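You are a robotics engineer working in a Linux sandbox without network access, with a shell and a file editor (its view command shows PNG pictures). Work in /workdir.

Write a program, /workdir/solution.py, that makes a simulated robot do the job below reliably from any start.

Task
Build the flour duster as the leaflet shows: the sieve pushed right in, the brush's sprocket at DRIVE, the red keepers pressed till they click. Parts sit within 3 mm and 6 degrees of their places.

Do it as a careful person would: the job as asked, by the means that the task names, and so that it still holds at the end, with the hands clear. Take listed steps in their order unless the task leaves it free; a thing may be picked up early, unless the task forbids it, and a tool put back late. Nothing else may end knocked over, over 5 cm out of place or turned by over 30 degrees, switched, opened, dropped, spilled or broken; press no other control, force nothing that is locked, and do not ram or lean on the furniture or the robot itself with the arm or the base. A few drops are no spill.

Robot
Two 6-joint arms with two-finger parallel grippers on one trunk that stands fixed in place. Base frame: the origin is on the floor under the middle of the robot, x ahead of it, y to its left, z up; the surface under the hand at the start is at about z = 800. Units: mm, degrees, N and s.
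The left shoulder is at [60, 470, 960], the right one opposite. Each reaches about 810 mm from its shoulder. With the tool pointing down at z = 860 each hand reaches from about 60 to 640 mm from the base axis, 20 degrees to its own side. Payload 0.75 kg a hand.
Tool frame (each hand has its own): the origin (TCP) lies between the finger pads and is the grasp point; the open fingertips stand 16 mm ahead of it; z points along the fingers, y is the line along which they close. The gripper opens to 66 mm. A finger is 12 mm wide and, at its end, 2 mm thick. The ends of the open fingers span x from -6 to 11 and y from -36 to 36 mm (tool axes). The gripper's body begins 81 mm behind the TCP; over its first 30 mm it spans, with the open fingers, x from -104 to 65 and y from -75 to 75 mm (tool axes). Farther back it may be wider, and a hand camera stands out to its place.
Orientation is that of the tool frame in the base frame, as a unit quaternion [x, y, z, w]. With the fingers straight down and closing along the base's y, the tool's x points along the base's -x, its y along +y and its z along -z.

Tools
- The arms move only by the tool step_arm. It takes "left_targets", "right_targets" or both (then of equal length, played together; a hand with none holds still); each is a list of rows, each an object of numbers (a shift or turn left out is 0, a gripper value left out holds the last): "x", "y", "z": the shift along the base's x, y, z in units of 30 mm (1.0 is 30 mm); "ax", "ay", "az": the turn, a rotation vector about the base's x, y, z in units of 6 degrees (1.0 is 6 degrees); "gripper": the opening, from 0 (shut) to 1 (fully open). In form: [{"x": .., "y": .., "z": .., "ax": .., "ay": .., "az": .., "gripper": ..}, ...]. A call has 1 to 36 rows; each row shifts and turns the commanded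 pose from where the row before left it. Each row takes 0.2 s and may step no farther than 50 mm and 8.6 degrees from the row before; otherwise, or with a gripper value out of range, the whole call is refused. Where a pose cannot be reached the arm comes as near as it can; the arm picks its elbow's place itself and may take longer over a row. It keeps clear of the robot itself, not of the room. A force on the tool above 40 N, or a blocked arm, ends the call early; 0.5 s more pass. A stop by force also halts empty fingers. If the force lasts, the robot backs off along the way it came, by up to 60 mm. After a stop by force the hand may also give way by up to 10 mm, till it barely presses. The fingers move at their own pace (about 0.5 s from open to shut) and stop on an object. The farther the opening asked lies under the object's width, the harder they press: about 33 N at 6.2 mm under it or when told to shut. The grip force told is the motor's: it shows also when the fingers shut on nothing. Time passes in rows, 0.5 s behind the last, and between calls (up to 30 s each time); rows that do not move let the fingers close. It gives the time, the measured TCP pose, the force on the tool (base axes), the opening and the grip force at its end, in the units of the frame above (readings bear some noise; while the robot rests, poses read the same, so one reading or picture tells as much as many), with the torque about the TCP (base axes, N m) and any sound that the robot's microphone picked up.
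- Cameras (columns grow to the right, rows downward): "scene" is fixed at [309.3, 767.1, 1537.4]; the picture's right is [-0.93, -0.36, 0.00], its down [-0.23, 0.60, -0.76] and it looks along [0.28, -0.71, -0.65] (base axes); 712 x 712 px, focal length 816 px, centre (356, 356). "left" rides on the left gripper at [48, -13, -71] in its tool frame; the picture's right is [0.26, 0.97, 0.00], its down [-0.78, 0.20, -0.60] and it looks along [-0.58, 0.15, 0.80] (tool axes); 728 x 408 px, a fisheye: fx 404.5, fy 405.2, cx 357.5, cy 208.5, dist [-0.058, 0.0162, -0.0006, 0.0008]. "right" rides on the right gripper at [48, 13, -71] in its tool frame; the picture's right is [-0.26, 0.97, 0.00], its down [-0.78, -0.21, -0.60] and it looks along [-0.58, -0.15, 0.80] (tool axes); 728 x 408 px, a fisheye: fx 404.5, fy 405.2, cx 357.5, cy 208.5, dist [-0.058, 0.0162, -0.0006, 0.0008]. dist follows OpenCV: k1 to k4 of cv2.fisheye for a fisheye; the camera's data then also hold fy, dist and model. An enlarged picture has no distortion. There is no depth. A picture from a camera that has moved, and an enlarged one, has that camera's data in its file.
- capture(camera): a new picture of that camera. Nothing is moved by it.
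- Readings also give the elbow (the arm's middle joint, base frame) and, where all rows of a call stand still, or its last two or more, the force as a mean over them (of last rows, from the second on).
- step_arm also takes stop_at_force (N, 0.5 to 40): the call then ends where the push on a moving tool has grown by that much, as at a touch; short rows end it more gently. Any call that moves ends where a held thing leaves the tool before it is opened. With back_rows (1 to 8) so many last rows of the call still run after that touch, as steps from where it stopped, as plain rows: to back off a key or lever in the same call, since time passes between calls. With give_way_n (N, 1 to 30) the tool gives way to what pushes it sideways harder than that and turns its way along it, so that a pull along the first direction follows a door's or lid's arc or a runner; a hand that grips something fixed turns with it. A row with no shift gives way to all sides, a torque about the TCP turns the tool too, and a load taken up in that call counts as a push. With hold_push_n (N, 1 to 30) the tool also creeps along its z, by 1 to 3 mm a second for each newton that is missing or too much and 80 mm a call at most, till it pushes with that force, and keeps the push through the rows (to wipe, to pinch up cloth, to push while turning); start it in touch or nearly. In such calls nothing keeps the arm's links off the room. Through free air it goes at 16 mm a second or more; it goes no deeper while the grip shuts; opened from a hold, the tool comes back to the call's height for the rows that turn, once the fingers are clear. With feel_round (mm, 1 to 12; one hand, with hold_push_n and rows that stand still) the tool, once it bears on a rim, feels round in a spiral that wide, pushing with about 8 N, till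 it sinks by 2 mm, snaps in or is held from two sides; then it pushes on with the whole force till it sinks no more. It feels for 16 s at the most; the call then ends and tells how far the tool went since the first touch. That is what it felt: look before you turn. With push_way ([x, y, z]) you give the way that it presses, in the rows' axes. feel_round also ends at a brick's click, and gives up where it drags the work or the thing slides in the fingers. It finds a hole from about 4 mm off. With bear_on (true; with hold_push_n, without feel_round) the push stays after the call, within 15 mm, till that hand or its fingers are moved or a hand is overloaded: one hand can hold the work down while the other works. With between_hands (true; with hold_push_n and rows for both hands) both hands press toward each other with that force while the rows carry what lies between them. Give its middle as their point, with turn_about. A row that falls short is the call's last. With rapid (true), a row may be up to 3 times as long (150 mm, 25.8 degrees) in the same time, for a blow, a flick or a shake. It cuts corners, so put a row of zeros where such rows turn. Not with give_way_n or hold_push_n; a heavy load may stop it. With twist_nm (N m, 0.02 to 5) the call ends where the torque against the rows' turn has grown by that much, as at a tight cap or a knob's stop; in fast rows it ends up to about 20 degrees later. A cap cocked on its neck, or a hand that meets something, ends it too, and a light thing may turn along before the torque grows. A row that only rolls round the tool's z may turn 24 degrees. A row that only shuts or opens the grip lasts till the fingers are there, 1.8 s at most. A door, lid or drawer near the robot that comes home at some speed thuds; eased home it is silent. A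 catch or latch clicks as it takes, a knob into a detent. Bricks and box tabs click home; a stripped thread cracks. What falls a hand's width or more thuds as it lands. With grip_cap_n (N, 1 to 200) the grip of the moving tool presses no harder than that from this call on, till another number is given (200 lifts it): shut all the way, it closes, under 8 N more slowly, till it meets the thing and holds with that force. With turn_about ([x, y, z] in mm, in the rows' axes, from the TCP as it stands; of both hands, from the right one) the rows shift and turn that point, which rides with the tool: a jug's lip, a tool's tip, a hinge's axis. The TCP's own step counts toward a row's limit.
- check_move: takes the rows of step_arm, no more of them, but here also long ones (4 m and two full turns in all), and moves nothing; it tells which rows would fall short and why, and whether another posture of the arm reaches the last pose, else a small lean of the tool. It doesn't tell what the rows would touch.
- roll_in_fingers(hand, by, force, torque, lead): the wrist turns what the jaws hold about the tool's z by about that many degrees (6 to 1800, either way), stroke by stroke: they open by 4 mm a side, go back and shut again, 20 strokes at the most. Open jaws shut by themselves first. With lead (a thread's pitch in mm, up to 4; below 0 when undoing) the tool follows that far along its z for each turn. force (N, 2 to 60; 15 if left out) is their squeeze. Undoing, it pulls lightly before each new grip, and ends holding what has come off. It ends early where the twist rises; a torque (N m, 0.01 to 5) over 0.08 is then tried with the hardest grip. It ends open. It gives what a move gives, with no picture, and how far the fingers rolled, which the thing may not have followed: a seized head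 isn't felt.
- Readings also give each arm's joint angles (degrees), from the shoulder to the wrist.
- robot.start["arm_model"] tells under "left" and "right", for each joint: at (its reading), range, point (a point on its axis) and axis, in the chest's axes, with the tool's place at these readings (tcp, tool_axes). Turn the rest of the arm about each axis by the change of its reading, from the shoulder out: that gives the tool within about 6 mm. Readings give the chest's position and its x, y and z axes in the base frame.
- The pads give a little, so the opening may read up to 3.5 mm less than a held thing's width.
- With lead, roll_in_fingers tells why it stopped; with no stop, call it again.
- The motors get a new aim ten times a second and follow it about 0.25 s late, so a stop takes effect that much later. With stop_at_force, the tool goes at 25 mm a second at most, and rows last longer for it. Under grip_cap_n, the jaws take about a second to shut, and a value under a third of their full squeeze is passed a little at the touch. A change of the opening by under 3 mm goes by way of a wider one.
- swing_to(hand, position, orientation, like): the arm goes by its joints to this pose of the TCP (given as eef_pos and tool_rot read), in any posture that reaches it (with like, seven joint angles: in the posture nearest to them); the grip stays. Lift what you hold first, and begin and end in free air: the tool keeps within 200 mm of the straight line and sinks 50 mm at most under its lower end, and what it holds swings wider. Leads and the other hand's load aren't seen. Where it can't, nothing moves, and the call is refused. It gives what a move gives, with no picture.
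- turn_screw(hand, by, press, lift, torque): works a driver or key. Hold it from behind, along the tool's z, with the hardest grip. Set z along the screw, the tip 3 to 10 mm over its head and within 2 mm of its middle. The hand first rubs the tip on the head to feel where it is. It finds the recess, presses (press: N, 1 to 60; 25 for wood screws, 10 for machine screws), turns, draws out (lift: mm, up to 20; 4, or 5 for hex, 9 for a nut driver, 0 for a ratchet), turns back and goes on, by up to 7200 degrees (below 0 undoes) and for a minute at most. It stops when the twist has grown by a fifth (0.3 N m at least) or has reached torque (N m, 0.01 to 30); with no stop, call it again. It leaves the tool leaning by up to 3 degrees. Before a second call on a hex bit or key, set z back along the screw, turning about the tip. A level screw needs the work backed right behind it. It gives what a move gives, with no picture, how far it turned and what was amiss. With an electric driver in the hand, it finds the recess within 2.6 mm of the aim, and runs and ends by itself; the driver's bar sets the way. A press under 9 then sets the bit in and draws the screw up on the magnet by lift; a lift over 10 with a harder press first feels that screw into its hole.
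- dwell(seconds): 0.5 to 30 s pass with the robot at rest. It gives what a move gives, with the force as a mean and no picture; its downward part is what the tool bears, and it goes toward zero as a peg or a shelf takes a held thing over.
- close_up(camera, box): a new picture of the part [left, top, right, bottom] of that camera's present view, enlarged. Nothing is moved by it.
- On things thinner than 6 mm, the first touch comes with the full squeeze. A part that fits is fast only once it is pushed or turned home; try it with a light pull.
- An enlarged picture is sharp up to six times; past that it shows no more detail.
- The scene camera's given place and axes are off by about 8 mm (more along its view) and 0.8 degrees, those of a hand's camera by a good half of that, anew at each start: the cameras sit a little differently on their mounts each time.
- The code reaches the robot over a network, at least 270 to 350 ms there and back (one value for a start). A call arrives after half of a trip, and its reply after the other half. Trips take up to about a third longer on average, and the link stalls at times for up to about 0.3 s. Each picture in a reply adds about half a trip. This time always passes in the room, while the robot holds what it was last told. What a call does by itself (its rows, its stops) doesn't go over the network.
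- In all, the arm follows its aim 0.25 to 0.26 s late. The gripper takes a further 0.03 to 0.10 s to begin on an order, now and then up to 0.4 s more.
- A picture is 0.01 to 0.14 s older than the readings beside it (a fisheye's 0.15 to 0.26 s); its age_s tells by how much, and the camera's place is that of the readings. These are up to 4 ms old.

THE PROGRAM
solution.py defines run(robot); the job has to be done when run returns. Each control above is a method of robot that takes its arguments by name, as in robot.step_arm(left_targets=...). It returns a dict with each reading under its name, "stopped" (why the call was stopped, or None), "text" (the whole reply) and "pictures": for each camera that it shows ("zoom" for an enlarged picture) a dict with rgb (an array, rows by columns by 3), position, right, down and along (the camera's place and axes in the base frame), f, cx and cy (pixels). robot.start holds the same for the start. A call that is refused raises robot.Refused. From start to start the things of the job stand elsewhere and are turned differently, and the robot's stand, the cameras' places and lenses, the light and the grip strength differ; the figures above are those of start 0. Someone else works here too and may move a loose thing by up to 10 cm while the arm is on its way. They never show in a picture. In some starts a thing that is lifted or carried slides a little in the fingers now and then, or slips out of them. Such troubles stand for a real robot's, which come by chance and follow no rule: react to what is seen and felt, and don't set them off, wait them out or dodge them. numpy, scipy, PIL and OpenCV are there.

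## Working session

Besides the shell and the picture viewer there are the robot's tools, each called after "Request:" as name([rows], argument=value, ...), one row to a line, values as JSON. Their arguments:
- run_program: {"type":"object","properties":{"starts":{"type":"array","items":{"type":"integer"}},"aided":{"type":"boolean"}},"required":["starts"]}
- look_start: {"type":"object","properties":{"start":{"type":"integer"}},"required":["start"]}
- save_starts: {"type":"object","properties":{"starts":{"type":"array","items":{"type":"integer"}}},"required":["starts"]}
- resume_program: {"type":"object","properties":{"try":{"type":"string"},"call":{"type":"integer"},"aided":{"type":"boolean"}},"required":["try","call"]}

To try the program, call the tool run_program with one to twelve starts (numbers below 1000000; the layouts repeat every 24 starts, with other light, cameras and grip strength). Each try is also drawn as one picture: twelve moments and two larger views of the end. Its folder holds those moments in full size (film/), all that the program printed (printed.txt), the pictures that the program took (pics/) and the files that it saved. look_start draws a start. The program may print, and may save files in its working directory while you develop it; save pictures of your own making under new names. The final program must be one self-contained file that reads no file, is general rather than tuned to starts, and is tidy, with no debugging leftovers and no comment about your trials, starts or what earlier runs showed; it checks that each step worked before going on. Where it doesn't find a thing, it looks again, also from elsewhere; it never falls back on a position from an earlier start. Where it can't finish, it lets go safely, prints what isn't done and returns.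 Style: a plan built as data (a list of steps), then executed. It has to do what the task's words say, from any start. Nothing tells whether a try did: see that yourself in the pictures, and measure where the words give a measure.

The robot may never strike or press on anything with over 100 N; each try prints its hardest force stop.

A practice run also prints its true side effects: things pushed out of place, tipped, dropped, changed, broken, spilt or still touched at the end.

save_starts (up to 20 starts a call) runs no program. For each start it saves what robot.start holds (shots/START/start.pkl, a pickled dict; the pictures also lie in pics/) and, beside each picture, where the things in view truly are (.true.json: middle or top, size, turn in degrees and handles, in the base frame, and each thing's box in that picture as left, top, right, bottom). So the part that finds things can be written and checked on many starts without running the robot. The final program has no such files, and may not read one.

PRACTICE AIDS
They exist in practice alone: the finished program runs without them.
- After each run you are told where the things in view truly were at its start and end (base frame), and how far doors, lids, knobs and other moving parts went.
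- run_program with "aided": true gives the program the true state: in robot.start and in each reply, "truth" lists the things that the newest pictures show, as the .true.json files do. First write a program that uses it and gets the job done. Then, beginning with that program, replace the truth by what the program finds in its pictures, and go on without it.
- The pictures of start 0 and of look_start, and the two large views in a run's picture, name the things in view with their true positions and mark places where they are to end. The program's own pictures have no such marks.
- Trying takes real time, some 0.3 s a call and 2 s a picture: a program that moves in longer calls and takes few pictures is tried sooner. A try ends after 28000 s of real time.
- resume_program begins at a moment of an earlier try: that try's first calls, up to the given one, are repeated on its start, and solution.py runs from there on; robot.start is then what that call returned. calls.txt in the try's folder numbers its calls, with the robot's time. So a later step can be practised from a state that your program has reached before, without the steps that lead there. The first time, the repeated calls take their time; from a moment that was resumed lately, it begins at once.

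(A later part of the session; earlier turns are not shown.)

```bash
cd /workdir && ls runs | tail -20 && ls runs/049* | head -40 && wc -l src/*
```

```text
046_start124
047_start101
047_start124
048_start102
048_start105
048_start107
048_start112
048_start124
048_start125
049_start100
049_start101
049_start103
049_start104
049_start106
049_start108
049_start109
049_start110
049_start111
049_start113
049_start125
runs/049_start100:
calls.txt
ck_0.pkl
ck_1.pkl
ck_2.pkl
ck_3.pkl
ck_4.pkl
ck_5.pkl
ck_6.pkl
film
film.png
fits
moves.pkl
pics
printed.txt
solution.py
src
trace.txt

runs/049_start101:
calls.txt
ck_0.pkl
ck_1.pkl
ck_2.pkl
ck_3.pkl
ck_4.pkl
ck_5.pkl
ck_6.pkl
film
film.png
fits
moves.pkl
pics
printed.txt
solution.py
src
trace.txt

runs/049_start103:
calls.txt
   210 src/a_geometry.py
   144 src/b_models.py
   360 src/c_vision.py
   251 src/d_arm.py
   389 src/e_world.py
   747 src/f_skills.py
    50 src/g_main.py
     6 src/head.txt
  2157 total
```

```bash
cd /workdir && cat src/head.txt src/a_geometry.py src/b_models.py
```

```text
"""Builds the flour duster: sieve, bearings, brush, keepers and lid go into the trough, in this order.

The parts are found by laying models of their shapes on the pictures. The arms and cameras are first measured
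against the trough, which is then slid to where both hands reach it. Each part is looked at in the fingers, lined up,
put in and looked at again. The plan is the list PLAN at the end of this file.
"""
import collections
import contextlib
import itertools
import re

import cv2
import numpy as np
from scipy.optimize import least_squares
from scipy.spatial import ConvexHull
from scipy.spatial.transform import Rotation

# ---------------------------------------------------------------- geometry

X, Y, Z = np.eye(3)
TABLE = 800.0


def rot(vector):
    return cv2.Rodrigues(np.radians(np.asarray(vector, float)))[0]


def rotvec(matrix):
    return Rotation.from_matrix(matrix[:3, :3]).as_rotvec(degrees=True)


def pose(rotation=None, place=(0, 0, 0)):
    T = np.eye(4)
    if rotation is not None:
        T[:3, :3] = rotation
    T[:3, 3] = place
    return T


def shift(x=0.0, y=0.0, z=0.0):
    return pose(None, (x, y, z))


def turn(axis, angle):
    return pose(rot(axis * angle))


def flat(x, y, z, yaw):
    return pose(rot(Z * yaw), (x, y, z))


def levelled(T):
    return flat(T[0, 3], T[1, 3], TABLE, heading(T[:, 0]))


def inverse(T):
    return pose(T[:3, :3].T, -T[:3, :3].T @ T[:3, 3])


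def apply(T, points):
    return np.asarray(points, float) @ T[:3, :3].T + T[:3, 3]


def nudge(T, step):
    """T moved by a shift and a rotation vector given in its own axes."""
    return T @ pose(rot(step[3:]), step[:3])


def gap(A, B):
    """Distance (mm) and angle (degrees) between two poses."""
    return norm(A[:3, 3] - B[:3, 3]), norm(rotvec(A[:3, :3].T @ B[:3, :3]))


def blend(A, B, t):
    return pose(A[:3, :3] @ rot(t * rotvec(A[:3, :3].T @ B[:3, :3])), (1 - t) * A[:3, 3] + t * B[:3, 3])


def norm(vector):
    return float(np.linalg.norm(vector))


def unit(vectors):
    vectors = np.asarray(vectors, float)
    return vectors / (np.linalg.norm(vectors, axis=-1, keepdims=True) + 1e-12)


def angle_between(a, b):
    return float(np.degrees(np.arccos(np.clip(unit(a) @ unit(b), -1, 1))))


def heading(vector):
    return float(np.degrees(np.arctan2(vector[1], vector[0])))


def first(entry):
    return entry[0]


def wrap(angle):
    return (angle + 180) % 360 - 180


# ---------------------------------------------------------------- solids


def box(x0, x1, y0, y1, z0, z1):
    return np.array(list(itertools.product((x0, x1), (y0, y1), (z0, z1))), float)


def bevelled(bevel, *limits):
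    corners = box(*limits)
    inward = np.sign(corners.mean(0) - corners) * bevel
    return np.vstack([corners + inward * (1 - axis) for axis in np.eye(3)])


def prism(axis, start, end, outline):
    """A convex outline in the other two axes, drawn out along one axis."""
    return np.array([np.insert(np.array(p, float), axis, at) for at in (start, end) for p in outline])


def rod(x0, x1, radius, sides=20):
    angles = np.arange(sides) * 2 * np.pi / sides
    return prism(0, x0, x1, radius * np.stack([np.cos(angles), np.sin(angles)], 1))


def mirrored(pieces, *axes):
    for axis in axes:
        pieces = pieces + [p * (1 - 2 * axis) for p in pieces]
    return pieces


class Solid:
    """A union of convex pieces, with points sampled along its edges."""

    def __init__(self, pieces, colours=None, step=2.0):
        self.pieces = pieces
        self.colours = colours if isinstance(colours, list) else [colours] * len(pieces)
        self.corners = np.vstack(pieces)
        self.low, self.high = self.corners.min(0), self.corners.max(0)
        self.middle = (self.low + self.high) / 2
        self.radius = np.linalg.norm(self.corners - self.middle, axis=1).max()
        faces, samples, first = [], [], 0
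        for index, piece in enumerate(pieces):
            planes = ConvexHull(piece).equations
            planes = planes[np.unique(planes.round(4) + 0.0, axis=0, return_index=True)[1]]
            faces.append(planes)
            on = np.abs(piece @ planes[:, :3].T + planes[:, 3]) < 1e-4
            for i, j in itertools.combinations(range(len(piece)), 2):
                shared = np.flatnonzero(on[i] & on[j])
                if len(shared) > 1:
                    count = norm(piece[i] - piece[j]) / step
                    count = int(min(count, 8 + count / 2) + (0.618 * (i + j)) % 1)
                    samples += [(first + i, first + j, index, (k + 0.5) / count, *planes[shared[:2], :3].ravel())
                                for k in range(count)]
            first += len(piece)
        most = max(map(len, faces))
        self.planes = np.array([np.vstack([f] + [f[:1]] * (most - len(f))) for f in faces])
        samples = np.array(samples)
        a, b = self.corners[samples[:, 0].astype(int)], self.corners[samples[:, 1].astype(int)]
        points, along = a + (b - a) * samples[:, 3:4], unit(b - a)
        side = unit(np.cross(along, (0.31, 0.53, 0.79)))
        filled = np.mean([self.depth(points + 0.1 * (side * np.cos(w) + np.cross(along, side) * np.sin(w))) > -1e-6
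                          for w in np.arange(36) * np.pi / 18], 0)
        self.sharp = (samples[:, 4:7] * samples[:, 7:10]).sum(1) < 0.9
        self.samples, self.points, self.along = samples, points, along
        self.only(lambda _: np.where(self.sharp, np.abs(filled - 0.5) > 0.04, True) & (filled < 0.9))
        self.skin = np.vstack([self.corners, self.points[::max(1, int(2.5 / step))]])

    def only(self, test):
        """Keeps the edge points that pass the test."""
        keep = test(self.points)
        self.samples, self.points, self.along, self.sharp = (
            values[keep] for values in (self.samples, self.points, self.along, self.sharp))
        self.normals = self.samples[:, 4:].reshape(-1, 2, 3)
        self.owner = self.samples[:, 2].astype(int)
        return self

    def depth(self, points):
        """How deep points lie in the solid; below zero outside."""
        return -(np.tensordot(points, self.planes[..., :3], (1, 2)) + self.planes[..., 3]).max(2).min(1)

    def hides(self, points, eye, grown=-0.05):
        start = np.tensordot(points, self.planes[..., :3], (1, 2)) + self.planes[..., 3] - grown
        rate = self.planes[..., :3] @ eye + self.planes[..., 3] - grown - start
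        at = -start / np.where(np.abs(rate) < 1e-9, 1e-9, rate)
        enter, leave = np.where(rate < 0, at, 0).max(2), np.where(rate >= 0, at, 1).min(2)
        return (np.maximum(enter, 0) < np.minimum(leave, 1)).any(1)

    def edges_seen(self, eye, most, among=True):
        """The numbers of so many edge points, at the most, that are seen from a place."""
        facing = np.einsum('nfj,nj->nf', self.normals, eye - self.points) > 0
        seen = thinned(np.flatnonzero(np.where(self.sharp, facing.any(1), facing[:, 0] != facing[:, 1]) & among), most)
        return seen[~self.hides(self.points[seen], eye)]


def thinned(values, most):
    return values[np.linspace(0, len(values) - 1, min(most, len(values))).astype(int)]


def clearance(these, those, enough=20.0):
    """The least gap between two lists of (solid, pose), as far as it is under enough."""
    least = enough
    for one, other in itertools.product(these, those):
        if norm(apply(one[1], one[0].middle) - apply(other[1], other[0].middle)) < one[0].radius + other[0].radius + least:
            for (solid, T), (skin, S) in ((one, other), (other, one)):
                points = apply(inverse(T) @ S, skin.skin)
                points = points[((points > solid.low - least) & (points < solid.high + least)).all(1)]
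                if len(points):
                    least = min(least, -solid.depth(points).max())
                if least < -2:
                    return least
    return least


def corners_of(solids):
    return np.vstack([apply(T, solid.corners) for solid, T in solids])
from a_geometry import *
# ---------------------------------------------------------------- the hand and the parts

Grip = collections.namedtuple('Grip', 'pose width opening cost')
PAD, TIP = np.array([2.2, 0, 11]), np.array([2.2, 0, 16])
WIDE = 66.0

WEDGE = np.vstack([box(-2.83, 7.2, 0, 1.53, 16, 16), box(-20.1, 16.06, 4.99, 22.94, -30, -30)])[::2]
KNUCKLE = np.vstack([WEDGE[4:], box(-31, 25, 6, 26, -76, -53)])
FINGERS = [Solid([WEDGE * (1, side, 1), KNUCKLE * (1, side, 1)], step=3) for side in (1, -1)]
PALM = Solid([box(-104, 65, -75, 75, -200, -81), box(-35, 35, -75, 75, -81, -76), box(32, 60, -32, 32, -81, -68)], step=12)
SLIM_PALM = Solid([box(-36, 36, -75, 75, -110, -30), box(-104, 0, -28, 28, -160, -85), box(0, 65, -30, 30, -105, -68),
                   rod(-240, -110, 36, 8)[:, ::-1]], step=12)
FOREARM = Solid([box(-50, 50, -50, 50, -300, 50)], step=15)
FINGER_EDGES = Solid(mirrored([WEDGE + (0, WIDE / 2, 0)], Y), step=1).only(lambda points: points[:, 2] > -24)
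BOARD = Solid([box(-131, 131, -131, 131, 0, 8)], step=8)
ROOMY_BOARD = Solid([box(-137, 137, -137, 137, 0, 8)], step=8)
BOARD_WITH_RESTS = Solid([box(-131, 131, -131, 131, 0, 36)], step=8)
LEFT_BOARD = (390, 857, 0)
STORES = Solid([box(377, 690, 1113, 1357, 0, 243), box(250, 377, 1097, 1197, 0, 70)], step=30)


def hand_at(T, opening):
    return [(FINGERS[0], T @ shift(y=opening / 2)), (FINGERS[1], T @ shift(y=-opening / 2)), (PALM, T)]


def slimmed(solids):
    """The same solids with the hand's body as it is, not with the room round it."""
    return [(SLIM_PALM if solid is PALM else solid, T) for solid, T in solids]


def grips(places, closing, width, tilts, cost=0.0, down=-Z, spare=16):
    """Tool poses in a part's frame: the pads at a place, tilted about the line along which they close."""
    found = []
    for place, y, tilt in itertools.product(places, (closing, -closing), tilts):
        z = rot(closing * tilt) @ down
        R = np.array([np.cross(y, z), y, z]).T
        found.append(Grip(pose(R, place - R @ PAD), width, min(width + spare, WIDE), cost))
    return found


def turns(rests, step, upto=360):
    return [rot(Z * yaw) @ R for R in rests for yaw in np.arange(0, upto, step)]


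def leanings(rolls):
    """The rotations in which a long part may come to lie on or against other things."""
    return turns([rot(Y * pitch) @ rot(X * roll) for pitch in (0, -18, 18, -36, 36) for roll in rolls], 10)


class Part:
    """A kind of part: its shape and look, how it can lie and how it can be gripped."""

    def __init__(self, pieces, colours, area, rotations, grips, step=2.0, twins=(), lookalikes=(), rests=(), round_=False,
                 tumbled=()):
        self.solid = Solid(pieces, colours, step)
        self.colour = next((c for c in self.solid.colours if c), None)
        self.coloured = {colour: [p for p, c in zip(pieces, self.solid.colours) if c == colour]
                         for colour in self.solid.colours if colour}
        self.area, self.rotations, self.tumbled, self.grips, self.round = area, rotations, tumbled, grips, round_
        self.twins = [np.eye(4), *twins]
        self.lookalikes = [pose(R, self.solid.middle - R @ self.solid.middle) for R in lookalikes]
        self.rests = [np.eye(3), *rests]

    def tidy(self, T):
        """The same pose without the roll that a round part does not show."""
        if not self.round:
            return T
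        side = unit(np.cross(Z, T[:3, 0]))
        return pose(np.array([T[:3, 0], side, np.cross(T[:3, 0], side)]).T, T[:3, 3])


def slider(top):
    """The flanges and core that bearings and keepers share, chamfered at the foot."""
    flange = prism(1, -16, 16, [(7.6, 0), (5.7, 0), (4.4, 1.3), (4.4, top), (7.6, top)])
    core = prism(0, -4.4, 4.4, [(side * y, z) for side in (1, -1) for y, z in ((10.3, 0), (11.6, 1.3), (11.6, top))])
    return mirrored([flange], X) + [core]


UPRIGHT, HALF_TURN = np.eye(3), turn(Z, 180)
LYING = [rot(Y * 90), rot(X * 90)]
ANY_WAY = (turns([UPRIGHT, rot(X * 180)] + [rot(axis * 20) for axis in (X, -X, Y, -Y)], 15, 180) + turns(LYING, 15))
ALL_ROUND = np.arange(-180, 180, 7.5)
ASLANT = [tilt for tilt in ALL_ROUND if 29 < abs(tilt) % 180 < 151]
FROM_ABOVE = np.arange(-52.5, 53, 7.5)

TROUGH = Part(
    mirrored([box(90, 98, 12, 31, 42.3, 88)], X, Y)
    + mirrored([box(88, 120, -60, 60, 5, 10), box(90, 98, -31, 31, 10, 42.3), box(85, 90, -28, 28, 27.4, 29.8),
                box(85, 90, -28, 28, 33.2, 34.8), prism(2, 24.7, 36.2, [(90, -31), (98, -31), (98, -52), (94, -52)])], X)
    + [box(-90, 90, 28, 31, 22.7, 88), box(-90, 90, -31, -28, 37, 88),
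       prism(0, -90, 90, [(-28, 27), (-28, 29.8), (-37, 29.8), (-52.5, 26.3), (-52, 23.5)])],
    None, 0, turns([UPRIGHT], 6),
    grips([(x, 0, 79) for x in (-40, 0, 40)], Y, 62, FROM_ABOVE)
    + grips([(x, y, 79) for x in (-35, 0, 35) for y in (-29.5, 29.5)], Y, 3, FROM_ABOVE, 2, spare=20)
    + grips([(x, y, 79) for x in (-66, 66) for y in (-29.5, 29.5)], Y, 3, FROM_ABOVE, 3, spare=20)
    + grips([(x, y, 79) for x in (-94, 94) for y in (-20, 20)], X, 8, FROM_ABOVE, 4),
    lookalikes=[rot(Z * 180)])

SIEVE = Part(
    [prism(2, 0.5, 3.2, [(side * x, y) for side in (1, -1) for x, y in ((89, -7.3), (89, 47.5), (86, 51.3))]),
     box(-85.8, 85.8, -10.3, -7.3, 0.5, 11.9), box(-15.8, 15.8, -51.2, -10.3, 1.1, 12.6)],
    [None, None, 'blue'], 1600, turns([UPRIGHT], 7.5),
    grips([(0, y, 9) for y in (-38, -28)], X, 32, FROM_ABOVE)
    + grips([(x, -8.8, 12) for x in (-72, -45, 45, 72)], Y, 3, FROM_ABOVE, 8, spare=14),
    tumbled=leanings(range(0, 360, 20)))

BEARING = Part(
    slider(10) + mirrored([box(4.4, 7.6, 6.46, 16, 10, 18.2)], X, Y)
    + mirrored([prism(0, -4.4, 4.4, [(4.33, 10), (11.6, 10), (11.6, 18.2), (6.33, 18.2), (4.33, 15.5)])], Y),
    'white', 550, ANY_WAY,
    grips([(0, 0, 7.5)], X, 15.2, ALL_ROUND) + grips([(0, 0, 9.3)], X, 15.2, ALL_ROUND, 1)
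    + grips([(0, 0, 9.3)], Y, 32, ASLANT, 2) + grips([(-7, 0, 9.3), (7, 0, 9.3)], Y, 32, ASLANT, 7)
    + grips([(0, 0, 15)], X, 15.2, FROM_ABOVE, 7) + grips([(0, 0, 15)], Y, 32, FROM_ABOVE, 7)
    + grips([(0, -10, 9.1), (0, 10, 9.1)], Z, 18.2, ALL_ROUND, 6, X),
    1.0, [HALF_TURN], [rot(X * 180), rot(Y * 180)], LYING)

KEEPER = Part(
    slider(27), 'red', 900, ANY_WAY,
    grips([(0, 0, 22.5)], X, 15.2, FROM_ABOVE) + grips([(0, 0, 13.5)], X, 15.2, ALL_ROUND, 1)
    + grips([(0, 0, 13.5)], Y, 32, ASLANT, 2) + grips([(-7, 0, 13.5), (7, 0, 13.5)], Y, 32, ASLANT, 7)
    + grips([(0, 0, 19)], Y, 32, FROM_ABOVE, 7) + grips([(0, 0, 13.5)], Z, 27, ALL_ROUND, 4, X),
    1.0, [HALF_TURN], [rot(X * 180), rot(X * 90), rot(X * -90)], LYING)

KEEPER_OVER = KEEPER.lookalikes[0]

BRUSH = Part(
    [rod(-70, 70, 20.6), rod(-84.1, 84.1, 7), rod(-106.8, 116.2, 4), rod(107.5, 111, 17)],
    ['tan', None, None, 'gold'], 5700, turns([UPRIGHT], 7.5),
    [grip for roll in (0, -20, 20, -40, 40)
     for grip in grips([(0, 0, 0)], rot(X * roll) @ Y, 41.2, FROM_ABOVE, abs(roll) / 10, rot(X * roll) @ -Z, 20)],
    lookalikes=[rot(Z * 180)], round_=True, tumbled=leanings([0]))

SPROCKET_GRIPS = grips([(109.3, 0, 1)], Y, 34, FROM_ABOVE, spare=14)

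LID = Part(
    [box(-99, 99, -32, 32, 8, 11), bevelled(1.5, -27, 27, -6.8, 6.8, 10, 32),
     np.vstack([box(-85.6, 85.6, -27.4, 27.4, 2.4, 8), box(-83.2, 83.2, -25, 25, 0, 0)[::2]])],
    'blue', 10000, turns([UPRIGHT], 7.5, 180),
    grips([(0, 0, 19.5)], Y, 13.6, FROM_ABOVE, spare=20) + grips([(x, 0, 20) for x in (-16, 16)], Y, 13.6, FROM_ABOVE, 2)
    + grips([(0, 0, 19.5)], X, 54, FROM_ABOVE, 2) + grips([(0, 0, 22)], X, 54, FROM_ABOVE, 4),
    twins=[HALF_TURN], tumbled=leanings(range(0, 181, 20)))

SMALL, LAID = (BEARING, KEEPER), (BRUSH, LID)
```

```bash
cd /workdir && cat src/c_vision.py
```

```text
from b_models import *
# ---------------------------------------------------------------- pictures and model fitting


def ramp(value, low, high):
    return np.clip((value - low) / (high - low), 0, 1)


class Picture:
    """A picture with its lens, its camera's pose and what stands in front of it."""

    def __init__(self, data, camera):
        self.rgb, self.camera = np.asarray(data['rgb']), camera
        self.focal = np.array([data['f'], data.get('fy', data['f'])], float)
        self.centre = np.array([data['cx'], data['cy']], float)
        self.fisheye = data['dist'] if data.get('model') == 'fisheye' else None
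        self.size = np.array(self.rgb.shape[1::-1])
        self.tone = cv2.GaussianBlur(np.sqrt(self.rgb.astype(np.float32) + 10) * 16, (0, 0), 0.8)
        self.covered = np.zeros(self.rgb.shape[:2], np.uint8)
        self.masks, self.hiders = {}, []

    def bent(self, angle):
        return angle * np.polyval([*self.fisheye[::-1], 1], angle * angle)

    def pixels(self, points):
        """Where points given in the camera's axes appear."""
        if self.fisheye is None:
            scale = 1 / np.maximum(points[..., 2:], 1e-3)
        else:
            aside = np.linalg.norm(points[..., :2], axis=-1, keepdims=True) + 1e-9
            scale = self.bent(np.arctan2(aside, points[..., 2:])) / aside
        return self.centre + self.focal * points[..., :2] * scale

    def project(self, points):
        return self.pixels(apply(inverse(self.camera), points))

    def rays(self, pixels):
        """The directions of pixels in the base frame."""
        flat_on = (np.asarray(pixels, float) - self.centre) / self.focal
        if self.fisheye is not None:
            aside = np.linalg.norm(flat_on, axis=-1, keepdims=True) + 1e-9
            angles = np.linspace(0, 1.5, 150)
            flat_on = flat_on / aside * np.tan(np.interp(aside, self.bent(angles), angles))
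        return unit(np.concatenate([flat_on, np.ones_like(flat_on[..., :1])], -1)) @ self.camera[:3, :3].T

    def on_plane(self, pixels, height):
        rays, eye = self.rays(pixels), self.camera[:3, 3]
        return eye + rays * (height - eye[2]) / np.minimum(rays[..., 2:], -1e-3)

    def shows(self, pixels, border=3):
        inside = ((pixels > border) & (pixels < self.size - border)).all(-1)
        at = np.clip(pixels, 0, self.size - 1).astype(int)
        return inside & (self.covered[at[..., 1], at[..., 0]] == 0)

    def scale(self, place):
        """Pixels to the millimetre at a place."""
        return self.focal[0] / max(apply(inverse(self.camera), place)[2] if self.fisheye is None
                                   else norm(place - self.camera[:3, 3]), 20)

    def paint(self, canvas, pieces, T, shrink=1.0, origin=0):
        seen = inverse(self.camera) @ T
        for piece in pieces:
            points = apply(seen, piece)
            if points[:, 2].min() > 1:
                outline = np.clip((self.pixels(points) * shrink - origin - 0.5) * 8, -1e5, 1e5).astype(np.int32)
                cv2.fillConvexPoly(canvas, cv2.convexHull(outline), 1, shift=3)
        return canvas

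    def cover(self, pieces, T, border=4):
        """Marks the part of the picture that these pieces hide."""
        area = self.paint(np.zeros_like(self.covered), pieces, T)
        self.covered |= cv2.dilate(area, np.ones((2 * border + 1,) * 2, np.uint8))

    def mask(self, colour):
        """How much each pixel looks like the colour, from 0 to 1."""
        if colour not in self.masks:
            r, g, b = cv2.split(cv2.GaussianBlur(self.rgb.astype(np.float32), (0, 0), 0.8) + 12)
            low, high = np.minimum(np.minimum(r, g), b), np.maximum(np.maximum(r, g), b)
            full_blue = b + 2 * np.maximum(b - 245, 0)
            self.masks[colour] = {
                'red': lambda: ramp(r / np.maximum(g, b), 1.3, 1.7) * ramp(r, 60, 85),
                'blue': lambda: ramp(full_blue / r, 1.35, 1.7) * ramp(full_blue / g, 1.15, 1.35) * ramp(b, 45, 70),
                'tan': lambda: np.maximum(ramp(np.minimum(r, g), 250, 260), ramp(r / b, 1.15, 1.3) * ramp(r / g, 0.88, 0.96)
                                          * ramp(g / b, 1.05, 1.15) * ramp(r, 60, 90)),
                'gold': lambda: ramp(r / b, 1.6, 2.1) * ramp(g / b, 1.3, 1.6) * ramp(r / g, 0.95, 1.05),
                'green': lambda: ramp(g / r, 1.25, 1.5) * ramp(g / b, 1.03, 1.15) * ramp(b / r, 0.85, 1.0) * ramp(g, 45, 65),
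                'white': lambda: ramp(low / high, 0.62, 0.78) * ramp(low, 75, 125) * ramp(g / r, 1.3, 1.15),
            }[colour]().astype(np.float32)
        return self.masks[colour]


def sample(image, pixels):
    at = (pixels - 0.5).astype(np.float32)
    return cv2.remap(image, at[..., 0], at[..., 1], cv2.INTER_LINEAR, borderMode=cv2.BORDER_REPLICATE)


def outline(solid, picture, T, most):
    """The solid's edge points that the picture shows: their numbers, pixels and normals."""
    eye, seen = picture.camera[:3, 3], inverse(picture.camera) @ T
    points = apply(seen, solid.points)
    within = (points[:, 2] > 10) & picture.shows(picture.pixels(points))
    index = thinned(solid.edges_seen(apply(inverse(T), eye), 2 * most, within), most)
    for other, place in picture.hiders:
        index = index[~other.hides(apply(inverse(place) @ T, solid.points[index]), apply(inverse(place), eye), 0.3)]
    pixels = picture.pixels(apply(seen, solid.points[index]))
    along = unit(picture.pixels(apply(seen, solid.points[index] + 0.1 * solid.along[index])) - pixels)
    return index, pixels, along[:, ::-1] * (-1, 1)


def edges_near(solid, picture, index, pixels, normals, reach, keep=5):
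    """For each edge point, the offsets and strengths of the picture's edges along its normal."""
    steps = np.arange(-int(reach) - 2, int(reach) + 3)
    line = pixels[:, None] + normals[:, None] * steps[:, None]
    along = normals[:, None, ::-1] * (-1, 1)
    tones = np.array([sample(picture.tone, line + aside * along) for aside in (-3, -1, 1, 3)])
    slopes = (tones[:, :, 2:] - tones[:, :, :-2]) / 3.5
    mean = slopes.mean(0)
    slope = np.sqrt(np.einsum('nsc,nsc->ns', mean, mean))
    uneven = np.sqrt(np.einsum('ansc,ansc->ns', slopes - mean, slopes - mean) / 4)
    before, here, after = slope[:, :-2], slope[:, 1:-1], slope[:, 2:]
    strength = np.where((here > before) & (here >= after), np.maximum(here - uneven[:, 1:-1] - 0.4, 0), 0)
    strength = strength / (strength + np.float32(3)) * picture.shows(line[:, 2:-2], 0)
    for colour in set(solid.colours) - {None}:
        rows = np.array([c == colour for c in solid.colours])[solid.owner[index]]
        if rows.any():
            like = sample(picture.mask(colour), line[rows])
            strength[rows] *= 0.1 + 0.9 * np.maximum(like[:, :-4], like[:, 4:])
    offset = steps[2:-2] + 0.5 * (before - after) / np.minimum(before - 2 * here + after, -1e-6)
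    best = np.argsort(-strength, 1)[:, :keep]
    return np.take_along_axis(np.clip(offset, -reach - 1, reach + 1), best, 1), np.take_along_axis(strength, best, 1)


def fit(solid, picture, T, doubt, about, tries=24, seed=0):
    """Lays the solid's edges on the picture's. T is right within doubt: three shifts along the axes
    of about and three turns round them. Gives the pose and how well the edges match."""
    doubt, chance, moved = np.array(doubt, float), np.random.default_rng(seed), np.zeros(6)
    held = inverse(about) @ T
    for share in (1, 0.5, 0.2, 0, 0):
        index, pixels, normals = outline(solid, picture, T, 300 if share else 600)
        if len(index) < 15:
            return T, 0.0
        nudged = [picture.project(apply(nudge(about, moved + step) @ held, solid.points[index])) for step in np.eye(6) / 100]
        J = ((np.array(nudged) - pixels) * normals).sum(2).T * 100
        fine = max(0.7, 0.22 * picture.scale(apply(T, solid.middle)))
        spread = share * np.sqrt(np.mean((J * doubt) ** 2) * 6)
        offset, strength = edges_near(solid, picture, index, pixels, normals, min(2 * spread + 4 * fine, 70))
        steps = chance.normal(size=(tries if share else 1, 6)) * doubt * share * 0.8
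        steps[0] = 0
        for width in np.geomspace(max(spread / 3, 1.5 * fine), max(spread / 12, fine), 9 if share else 4):
            miss = (offset - (steps @ J.T)[..., None]).astype(np.float32) / np.float32(width)
            match = strength * np.exp(-0.5 * np.minimum(miss * miss, 60))
            belief = match / (match.sum(2, keepdims=True) + 0.15) * (40 / len(index) / width ** 2)
            normal = (J.T * belief.sum(2)[:, None]) @ J + np.diag(doubt ** -2.0)
            pull = (belief * offset).sum(2) @ J - moved / doubt ** 2
            steps = np.linalg.solve(normal, pull[..., None])[..., 0]
        scores = match.max(2).mean(1) - 0.002 * (((steps + moved) / doubt) ** 2).sum(1)
        moved = moved + steps[scores.argmax()]
        T = nudge(about, moved) @ held
    return T, float(scores.max())


def best_of(fits):
    return max(fits, key=lambda found: found[1])


def close_fit(solid, picture, T, doubt, about):
    return best_of(fit(solid, picture, T, doubt, about, 36, seed) for seed in range(3))


def free_fit(solid, picture, T, doubt, rounds=4):
    """Fits again from the best pose so far till the match grows no better. doubt: mm across
    and along the view, degrees round the axes across it and round the view."""
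    score = -1.0
    for seed in range(rounds):
        middle = apply(T, solid.middle)
        ray = unit(middle - picture.camera[:3, 3])
        across = unit(np.cross(picture.camera[:3, 1], ray))
        about = pose(np.array([across, np.cross(ray, across), ray]).T, middle)
        other, match = fit(solid, picture, T, np.array(doubt)[[0, 0, 1, 2, 2, 3]], about, 36 if seed else 24, seed)
        gain = match - score
        if gain > 0:
            T, score = other, match
        if gain < 0.01:
            break
    return T, score


def search(part, picture, place, span, rotations):
    """Slides the part, in each of these rotations, over the picture within span of a place.
    Gives (score, pose) for each rotation, best first."""
    solid, eye = part.solid, picture.camera[:3, 3]
    shrink = min(1.0, 30 / solid.radius / picture.scale(place))
    slide = int(span * picture.scale(place) * shrink) + 1
    half = 48 + slide
    origin = picture.project(place) * shrink - half

    def window(image, border):
        blurred = cv2.GaussianBlur(image, (0, 0), 0.45 / shrink)
        return cv2.warpAffine(blurred, np.c_[np.eye(2) * shrink, shrink / 2 - 0.5 - origin], (2 * half,) * 2,
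                              borderMode=border)

    free = window((picture.covered == 0).astype(np.float32), cv2.BORDER_CONSTANT)
    tone = window(picture.tone, cv2.BORDER_REPLICATE)
    dx, dy = cv2.Sobel(tone, -1, 1, 0) / 8, cv2.Sobel(tone, -1, 0, 1) / 8
    slopes = np.array([np.linalg.norm(dx * np.cos(a) + dy * np.sin(a), axis=2) for a in np.arange(8) * np.pi / 8])
    maps = [cv2.GaussianBlur(np.maximum(s - 0.8 * t, 0) / (s + 8) * free, (0, 0), 0.8)
            for s, t in zip(slopes, np.roll(slopes, 4, 0))]
    maps = np.lib.stride_tricks.sliding_window_view(np.array(maps, np.float32), (2 * slide + 1,) * 2, (1, 2))
    if part.colour:
        colour = (window(picture.mask(part.colour), cv2.BORDER_REPLICATE) - 0.5) * free
    found = []
    for R in rotations:
        T = pose(R, place - R @ solid.middle)
        index = solid.edges_seen(apply(inverse(T), eye), 150)
        points = apply(T, solid.points[index])
        pixels = picture.project(points)
        along = picture.project(points + solid.along[index] @ R.T) - pixels
        way = np.round(np.arctan2(along[:, 1], along[:, 0]) / np.pi * 8 + 4).astype(int) % 8
        at = np.clip(pixels * shrink - origin - slide, 0, 95).astype(int)
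        scores = maps[way, at[:, 1], at[:, 0]].mean(0)
        if part.colour:
            area = picture.paint(np.zeros((96, 96), np.uint8), part.coloured[part.colour], T, shrink, origin + slide)
            ring = cv2.dilate(area, np.ones((7, 7), np.uint8)) - area
            kernel = (area / max(area.sum(), 1) - ring / max(ring.sum(), 1)).astype(np.float32)
            scores = scores + 0.6 * cv2.matchTemplate(colour, kernel, cv2.TM_CCORR)
        row, column = np.unravel_index(scores.argmax(), scores.shape)
        middle = picture.on_plane(picture.project(place) + (np.array([column, row]) - slide) / shrink, place[2])
        found.append((float(scores.max()), pose(R, middle - R @ solid.middle)))
    return sorted(found, key=lambda f: -f[0])


def colour_match(part, picture, T, name):
    """One of the part's colours within its outline less that just outside, from -1 to 1."""
    shrink = min(1.0, 60 / part.solid.radius / picture.scale(T[:3, 3]))
    size = tuple((picture.size * shrink).astype(int))
    area = picture.paint(np.zeros(size[::-1], np.uint8), part.coloured[name], T, shrink)
    ring = cv2.dilate(area, np.ones((9, 9), np.uint8)) - area
    free = cv2.resize(picture.covered, size, interpolation=cv2.INTER_NEAREST) == 0
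    colour = cv2.resize(picture.mask(name), size, interpolation=cv2.INTER_AREA)
    inside, outside = colour[(area > 0) & free], colour[(ring > 0) & free]
    return float(inside.mean() - outside.mean()) if len(inside) > 0.2 * area.sum() and len(outside) else 0.0


def rating(part, picture, T, edges):
    """How well the picture bears out a pose; a part that is really there gets about 1.5 to 2."""
    if part.colour is None:
        return edges / 0.29
    return edges / 0.6 + sum(colour_match(part, picture, T, name) * (1.05 if name == part.colour else 0.5)
                             for name in part.coloured)


def share_shown(solid, picture, T):
    """How much of the solid's outline is neither hidden nor out of the picture."""
    whole = solid.edges_seen(apply(inverse(T), picture.camera[:3, 3]), len(solid.points))
    return len(outline(solid, picture, T, len(solid.points))[0]) / max(len(whole), 1)


def track(part, picture, T, doubt, rounds=3):
    """The rating and pose of a part that is known to be near T."""
    T, edges = free_fit(part.solid, picture, T, doubt, rounds)
    return rating(part, picture, T, edges), T


def recognise(part, picture, guess, span):
    """The rating and pose of a part that lies within span of a guessed pose, whichever way round."""
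    small = part.solid.radius < 50
    rough, fine = ((1.5, 8, 7, 7), (1, 4, 4, 4)) if small else ((4, 14, 4, 4), (2, 6, 2, 2))
    leaning = [rot(step) @ guess[:3, :3] for step in itertools.product((-8, 0, 8), repeat=3)
               if part.tumbled and guess[2, 2] < 0.985]
    guesses = search(part, picture, apply(guess, part.solid.middle), span, part.rotations + leaning)[:6 if small else 3]
    best = max((track(part, picture, T, rough, 1) for _, T in guesses), key=first)
    best = track(part, picture, best[1], fine)
    for _ in range(2):
        rivals = [track(part, picture, best[1] @ other, fine, 2) for other in part.lookalikes]
        best, last = max([best] + rivals, key=lambda found: found[0] + 0.06 * found[1][2, 2]), best
        if best is last:
            break
    return best


def chamfers(picture, T):
    """How well the picture bears out the chamfers at the foot of a keeper: from -0.45 to 0.45 for each corner of
    its flanges that stands out against the background."""
    eye, (r, g, b) = picture.camera[:3, 3], cv2.split(picture.rgb.astype(np.float32))
    redness, total = cv2.GaussianBlur(r - np.maximum(g, b), (0, 0), 0.8), 0.0
    for side, y in itertools.product((1, -1), (16, -16)):
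        lines = apply(T, [[(side * x, y, z) for z in np.arange(-1.45, 2.5, 0.1)] for x in (4.95, 6.6)])
        pixels, marks = picture.project(lines), lines[:, [10, 17, -1]].reshape(-1, 3)
        behind = (marks + 60 * unit(marks - eye))[[0, 1, 3]]
        hidden = any(solid.hides(apply(inverse(S), points), apply(inverse(S), eye), grown).any()
                     for solid, S, points, grown in [(KEEPER.solid, T, behind, -0.05)]
                     + [(*hider, marks, 0.5) for hider in picture.hiders])
        tones = sample(redness, pixels)
        full = tones[:, -6:].mean()
        if not hidden and picture.shows(pixels).all() and full > 25 and norm(pixels[0, 0] - pixels[0, -1]) > 8:
            filled = ramp(tones / full, 0.35, 0.65)
            if filled[:, 0].max() < 0.3 and filled[:, -1].min() > 0.7:
                total += np.clip(0.1 * (filled[1] - filled[0]).sum(), 0, 0.9) - 0.45
    return total


def blobs(part, picture):
    """Places on the table where the picture shows about as much of the part's colour as the part has."""
    mask = picture.mask(part.colour) * (picture.covered == 0)
    if part.colour == 'white':
        grey = cv2.GaussianBlur(picture.rgb.min(2), (0, 0), 0.8)
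        mask = mask * (cv2.morphologyEx(grey, cv2.MORPH_TOPHAT, np.ones((41, 41), np.uint8)) > 45)
    mask = cv2.morphologyEx((mask > 0.4).astype(np.uint8), cv2.MORPH_CLOSE, np.ones((3, 3), np.uint8))
    _, _, stats, middles = cv2.connectedComponentsWithStats(mask)
    found = []
    for area, middle in zip(stats[1:, cv2.CC_STAT_AREA], middles[1:]):
        place = picture.on_plane(middle + 0.5, TABLE + 20)
        odd = abs(np.log(area / picture.scale(place) ** 2 / part.area))
        if odd < 1.3 and 200 < place[0] < 830 and abs(place[1]) < 620:
            found.append((odd, place))
    return [place for _, place in sorted(found, key=first)]


def boards_in(picture):
    """The poses of the green boards."""
    mask = cv2.morphologyEx((picture.mask('green') > 0.5).astype(np.uint8), cv2.MORPH_OPEN, np.ones((3, 3), np.uint8))
    points = picture.on_plane(np.argwhere(mask)[:, ::-1] + 0.5, TABLE + 5)[:, :2]
    points = points[(points[:, 0] > 350) & (points[:, 0] < 900) & (np.abs(points[:, 1]) < 600)]
    found = []
    while len(points) > 2000:
        best = (0,)
        for yaw in np.arange(0, 90, 1.5):
            R = rot(Z * yaw)[:2, :2]
            turned = points @ R
            origin = turned.min(0) - 140
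            cells = ((turned - origin) / 3).astype(int)
            counts = np.zeros(cells.max(0) + 48, np.float32)
            np.add.at(counts, tuple(cells.T), 1)
            inside = sum(cv2.boxFilter(counts, -1, (side, side), normalize=False) for side in (83, 87, 91))
            at = np.unravel_index(inside.argmax(), inside.shape)
            best = max(best, (inside[at], yaw, *(R @ (origin + 3 * np.array(at) + 1.5))))
        T = flat(best[2], best[3], TABLE, best[1])
        taken = np.abs((points - T[:2, 3]) @ T[:2, :2]).max(1) < 150
        if taken.sum() / picture.scale(T[:3, 3]) ** 2 < 10000:
            break
        found.append(T)
        points = points[~taken]
    return found


def table_in(picture):
    """The pose of the table's near right corner, from the bright rim round its dark top, if that is seen."""
    grey = picture.tone.mean(2)

    def rim(yaw, inward, offsets, stretch):
        points = offsets[:, None, None] * inward + stretch[:, None] * (X + Y - inward) + Z * TABLE
        pixels = picture.project(points @ rot(Z * yaw).T)
        tones = np.lib.stride_tricks.sliding_window_view(sample(grey, pixels), 18, 0)
        contrast = (ramp(tones[..., 0] - tones[..., 3:].max(-1), 0, 30) * picture.shows(pixels[:-17])).mean(1)
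        return contrast.max(), offsets[np.flatnonzero(contrast >= 0.75 * contrast.max())[-1]]

    (near, x), yaw = max((rim(yaw, X, np.arange(130, 400, 2.5), np.arange(-450, 450, 6)), yaw)
                         for yaw in np.arange(-12, 12, 0.3))
    right, y = rim(yaw, Y, np.arange(-720, -400, 2.5), np.arange(x, x + 560, 6))
    return turn(Z, yaw) @ shift(x, y, TABLE) if min(near, right) > 0.1 else None
```

```bash
cd /workdir && cat src/d_arm.py
```

```text
from c_vision import *
# ---------------------------------------------------------------- cameras and arms

UPPER, FORE, WRIST = np.array([59.55, 0, 300]), 300.0, 199.7
LOWEST, HIGHEST = np.array([-150, -95, 33, -110, 14, -168]), np.array([150, 66, 160, 110, 121, 168])
PLAY = np.array([0.14, 0.7, 0.36, 0.13, 0.17, 0.13])
SIDESTEP = np.array([0.5, 0, 0, -0.6, 0, 0.6])
STAND_FRONT, STAND_TOP = 220, 835


class Setback(Exception):
    """Something went otherwise than planned."""


TROUBLES = (Setback, ArithmeticError, LookupError, TypeError, ValueError)


class Link:
    """The robot's controls. It notes the sounds of keepers that click in or pop out."""

    def __init__(self, robot):
        self.robot, self.start, self.heard = robot, robot.start, []

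    def call(self, control, **arguments):
        try:
            reply = getattr(self.robot, control)(**arguments)
        except self.robot.Refused as refusal:
            raise Setback('%s was refused: %s' % (control, refusal)) from None
        self.heard += re.findall('snap|click|pop', str(reply.get('heard', '')))
        return reply


def aimed(azimuth, tilt, roll=0.0):
    """The rotation of a tool that points down, tilted towards an azimuth."""
    return rot(Z * azimuth) @ rot(Y * (180 - tilt)) @ rot(Z * roll)


def hand_corners(T, axis, opening=16):
    """One coordinate of the corners of a hand at T."""
    return T[..., axis, :3] @ corners_of(hand_at(np.eye(4), opening)).T + T[..., axis, 3:]


def sunk(T, opening=16):
    """How far a hand at T must rise to stand clear of the table."""
    return np.maximum(TABLE + 0.6 - hand_corners(T, 2, opening).min(-1), 0)


def camera_pose(data):
    axes = np.array([data['right'], data['down'], data['along']]).T
    return pose(Rotation.from_matrix(axes).as_matrix(), data['position'])


class Camera:
    """A camera on its carrier. fix is how far it sits from where it is said to be."""

    def __init__(self, link, name):
        self.link, self.name, self.fix = link, name, np.eye(4)
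        data = link.start['pictures'][name]
        self.lens = Picture(data, inverse(self.reading) @ camera_pose(data))

    @property
    def eye(self):
        return apply(self.carrier @ self.fix, self.lens.camera[:3, 3])

    def develop(self, data):
        return Picture(data, self.carrier @ self.fix @ inverse(self.reading) @ camera_pose(data))

    def whole(self):
        return self.develop(self.link.call('capture', camera=self.name)['pictures'][self.name])

    def zoom(self, points):
        """A picture that shows these points as large as it can."""
        size = self.lens.size
        pixels = np.clip(self.lens.project(apply(inverse(self.carrier @ self.fix), points)), 0, size)
        half = np.minimum(max(np.ptp(pixels, axis=0).max() / 2, 60), size / 2)
        if half[0] > 260:
            return self.whole()
        middle = np.clip((pixels.min(0) + pixels.max(0)) / 2, half, size - half)
        frame = [int(v) for v in (*(middle - half), *(middle + half))]
        return self.develop(self.link.call('close_up', camera=self.name, box=frame)['pictures']['zoom'])


class SceneCamera(Camera):
    def __init__(self, link):
        self.carrier = self.reading = camera_pose(link.start['pictures']['scene'])
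        self.joints = None
        super().__init__(link, 'scene')


class Arm(Camera):
    """An arm with its hand and camera. offsets is how far its joints stand from their readings,
    play how far their aims lead them against friction, and push how much farther to press."""

    def __init__(self, link, name, sign):
        self.name, self.sign = name, sign
        self.shoulder = np.array(link.start['chest position']) + (60, 470 * sign, 0)
        self.offsets, self.play, self.push = np.zeros((3, 6))
        self.home = pose(aimed(0, 0), (150, 260 * sign, 1060))
        self.load, self.hold, self.gripped, self.setbacks, self.balked = None, None, 0.0, 0, []
        self.read(link.start)
        super().__init__(link, name)

    def read(self, reply):
        self.reading = pose(Rotation.from_quat(reply[self.name + '_tool_rot']).as_matrix(), reply[self.name + '_eef_pos'])
        self.joints = self.backward(self.reading, 0)
        self.width = reply[self.name + '_width']
        self.reply = reply

    @property
    def tcp(self):
        return self.forward(self.joints + self.offsets)

    carrier = tcp

    @property
    def emptied(self):
        return self.width < min(1.5, self.gripped / 2)

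    def solids(self, T=None, opening=None):
        """The hand and what it holds, with the tool at T."""
        T = self.tcp if T is None else T
        load = [(self.load.part.solid, T @ self.hold)] if self.load else []
        return hand_at(T, self.width if opening is None else opening) + load

    def bulk(self, T, opening=None):
        """The hand, what it holds and the forearm, with the tool at T."""
        q = self.backward(T)
        forearm = pose(rot(Z * q[0]) @ rot(Y * (q[1] + q[2])), apply(T, -Z * WRIST))
        return self.solids(T, opening) + [(FOREARM, forearm)]

    def forward(self, q):
        upper = rot(Z * q[0]) @ rot(Y * q[1])
        fore = upper @ rot(Y * q[2])
        R = fore @ rot(Z * q[3]) @ rot(Y * q[4]) @ rot(Z * q[5])
        return pose(R, self.shoulder + upper @ UPPER + fore[:, 2] * FORE + R[:, 2] * WRIST)

    def backward(self, T, least_bend=21):
        """The joint angles for poses; one that is out of reach is drawn in till the elbow is a little bent."""
        x, y, z = T[..., :3, 0], T[..., :3, 1], T[..., :3, 2]
        wrist = T[..., :3, 3] - z * WRIST - self.shoulder
        upper, crook, height = norm(UPPER), np.arctan2(UPPER[0], UPPER[2]), wrist[..., 2]
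        farthest = upper ** 2 + FORE ** 2 + 2 * upper * FORE * np.cos(np.radians(least_bend))
        out = np.minimum(np.hypot(wrist[..., 0], wrist[..., 1]), np.sqrt(np.maximum(farthest - height ** 2, 1)))
        bend = np.arccos(np.clip((out ** 2 + height ** 2 - upper ** 2 - FORE ** 2) / (2 * upper * FORE), -1, 1))
        swing = np.arctan2(wrist[..., 1], wrist[..., 0])
        pitch = np.arctan2(out, height) - np.arctan2(FORE * np.sin(bend), upper + FORE * np.cos(bend)) + bend
        c, s, cp, sp = np.cos(swing), np.sin(swing), np.cos(pitch), np.sin(pitch)

        def in_forearm(v):
            ahead = v[..., 0] * c + v[..., 1] * s
            return ahead * cp - v[..., 2] * sp, v[..., 1] * c - v[..., 0] * s, ahead * sp + v[..., 2] * cp

        zx, zy, zz = in_forearm(z)
        hand = [np.arctan2(zy, zx), np.arccos(np.clip(zz, -1, 1)), np.arctan2(in_forearm(y)[2], -in_forearm(x)[2])]
        return np.degrees(np.stack([swing, pitch - bend - crook, bend + crook, *hand], -1))

    def strain(self, T):
        """How awkward tool poses are, the more so at the robot's stand and where the arm has balked;
        infinite beyond a joint's range or with the hand in the table."""
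        q = self.backward(T, 0) - self.offsets
        tilt = np.degrees(np.arccos(np.clip(-T[..., 2, 2], -1, 1)))
        cost = sum((np.maximum(beyond, 0) / scale) ** 2 for beyond, scale in (
            (75 - q[..., 2], 22), (46 - q[..., 2], 5), (q[..., 2] - 135, 15), (np.abs(q[..., 3]), 60),
            (np.abs(q[..., 4] - 68) - 38, 10), (np.abs(q[..., 5]), 130), (tilt, 45)))
        cost += 25 * ((hand_corners(T, 0) < STAND_FRONT) & (hand_corners(T, 2) < STAND_TOP)).any(-1)
        cost += sum(8 * (np.abs(q - joints).max(-1) < 10) for joints in self.balked)
        return np.where(((q > LOWEST) & (q < HIGHEST)).all(-1) & (sunk(T) < 0.1), cost, np.inf)

    def send(self, rows, **options):
        for start in range(0, len(rows), 36):
            self.read(self.link.call('step_arm', **{self.name + '_targets': rows[start:start + 36]}, **options))
            trouble = self.reply['stopped'] or next((self.reply[key] for key in self.reply if 'out of reach' in key), None)
            if trouble:
                self.play, self.push = np.zeros((2, 6))
                if not self.reply['stopped']:
                    self.balked.append(self.joints)
                raise Setback('the %s arm did not get there: %s' % (self.name, trouble))

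    def follow(self, path, opening=None, pressing=False, learning=None, play=0.0):
        """Goes through tool poses, a row each, with the aim led ahead of each moving joint by its play.
        While it is pressing, what each move falls short by is added to the push; else the next move makes
        up for a share of it, which is learning if that is given. A stretched arm goes slowly."""
        course = np.vstack([self.joints, self.backward(np.array(path)) - self.offsets])
        aim, rows = self.forward(self.joints + self.play + self.push), []
        self.push = self.push * pressing
        for before, target in zip(course, course[1:]):
            play = np.clip(play + 8 * (target - before), -PLAY, PLAY)
            last, aim = aim, self.forward(target + play + self.push)
            step = np.r_[(aim[:3, 3] - last[:3, 3]) / 30, rotvec(aim @ inverse(last)) / 6]
            haste = np.abs(target - before)[:3].max() * 7 / np.clip(min(before[2], target[2]) - 18, 8, 82)
            count = int(max(norm(step[:3]) / 1.6, norm(step[3:]) / 1.4, haste)) + 1
            rows += [dict(zip(('x', 'y', 'z', 'ax', 'ay', 'az'), map(float, step / count))) for _ in range(count)]
        if opening is not None and abs(opening - self.width) > 3:
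            rows[0]['gripper'] = opening / WIDE
        self.send(rows + [{'x': 0.0}])
        lead = play + course[-1] - self.joints
        self.play = np.clip(lead, -PLAY, PLAY)
        if pressing:
            self.push += lead - self.play
        else:
            driven = (course[-1] - course[-3:][0]) * np.sign(play) > 0.4
            self.play += (learning or 0.7 * driven) * (play - self.play)

    def go(self, *poses, pace=12.0, **options):
        """Goes straight from pose to pose, pace millimetres a row."""
        self.follow(straight([self.tcp, *poses], pace), **options)

    def miss(self, T):
        """What the fingertips have yet to go to reach T."""
        return apply(T, TIP) - apply(self.tcp, TIP)

    def reach(self, T, near, tries=3):
        """Corrects till the fingertips are near T or bear on something; along the fingers twice as much will do."""
        for _ in range(tries):
            bearing = -T[:3, 2] @ self.reply[self.name + '_contact_force'] > 16 and self.miss(T) @ T[:3, 2] > 0
            if not bearing and (norm(self.miss(T) @ T[:3, :3] * (1, 1, 0.5)) > near or gap(self.tcp, T)[1] > 1.5):
                self.go(T)

    def home_in(self, T, way, axes, slack):
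        """Comes in to T again and again from one side, so that friction acts alike and the miss is taken out,
        till that is within slack along these axes. Gives whether it got there."""
        side = self.forward(self.backward(shift(*-9 * way) @ T) + SIDESTEP)
        for count in range(14):
            path = straight([self.tcp, side], 12) + [side, blend(side, T, 0.5), T]
            self.follow(path, learning=0.25 + 0.6 / (1 + count))
            if (np.abs(self.miss(T) @ axes) < np.array(slack) * (1 + 0.06 * count)).all():
                return True
        return False

    def feel_in(self, way):
        """Feels round with what is held till it sinks in."""
        self.relax()
        with contextlib.suppress(Setback):
            self.send([{'x': 0.0}] * 2, hold_push_n=8, feel_round=4, push_way=list(map(float, way)))
        self.play = np.zeros(6)

    def relax(self, keep=False):
        """Takes back what the aim leads by, or all of it but the play."""
        self.follow([self.tcp], play=self.play * keep)

    def jaws(self, opening):
        self.send([{'gripper': min(opening / WIDE, 1.0)}])


def straight(poses, pace):
    path = []
    for A, B in zip(poses, poses[1:]):
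        distance, angle = gap(A, B)
        count = int(max(distance, 5 * angle) / pace) + 1
        path += [blend(A, B, (k + 1) / count) for k in range(count)]
    return path
```

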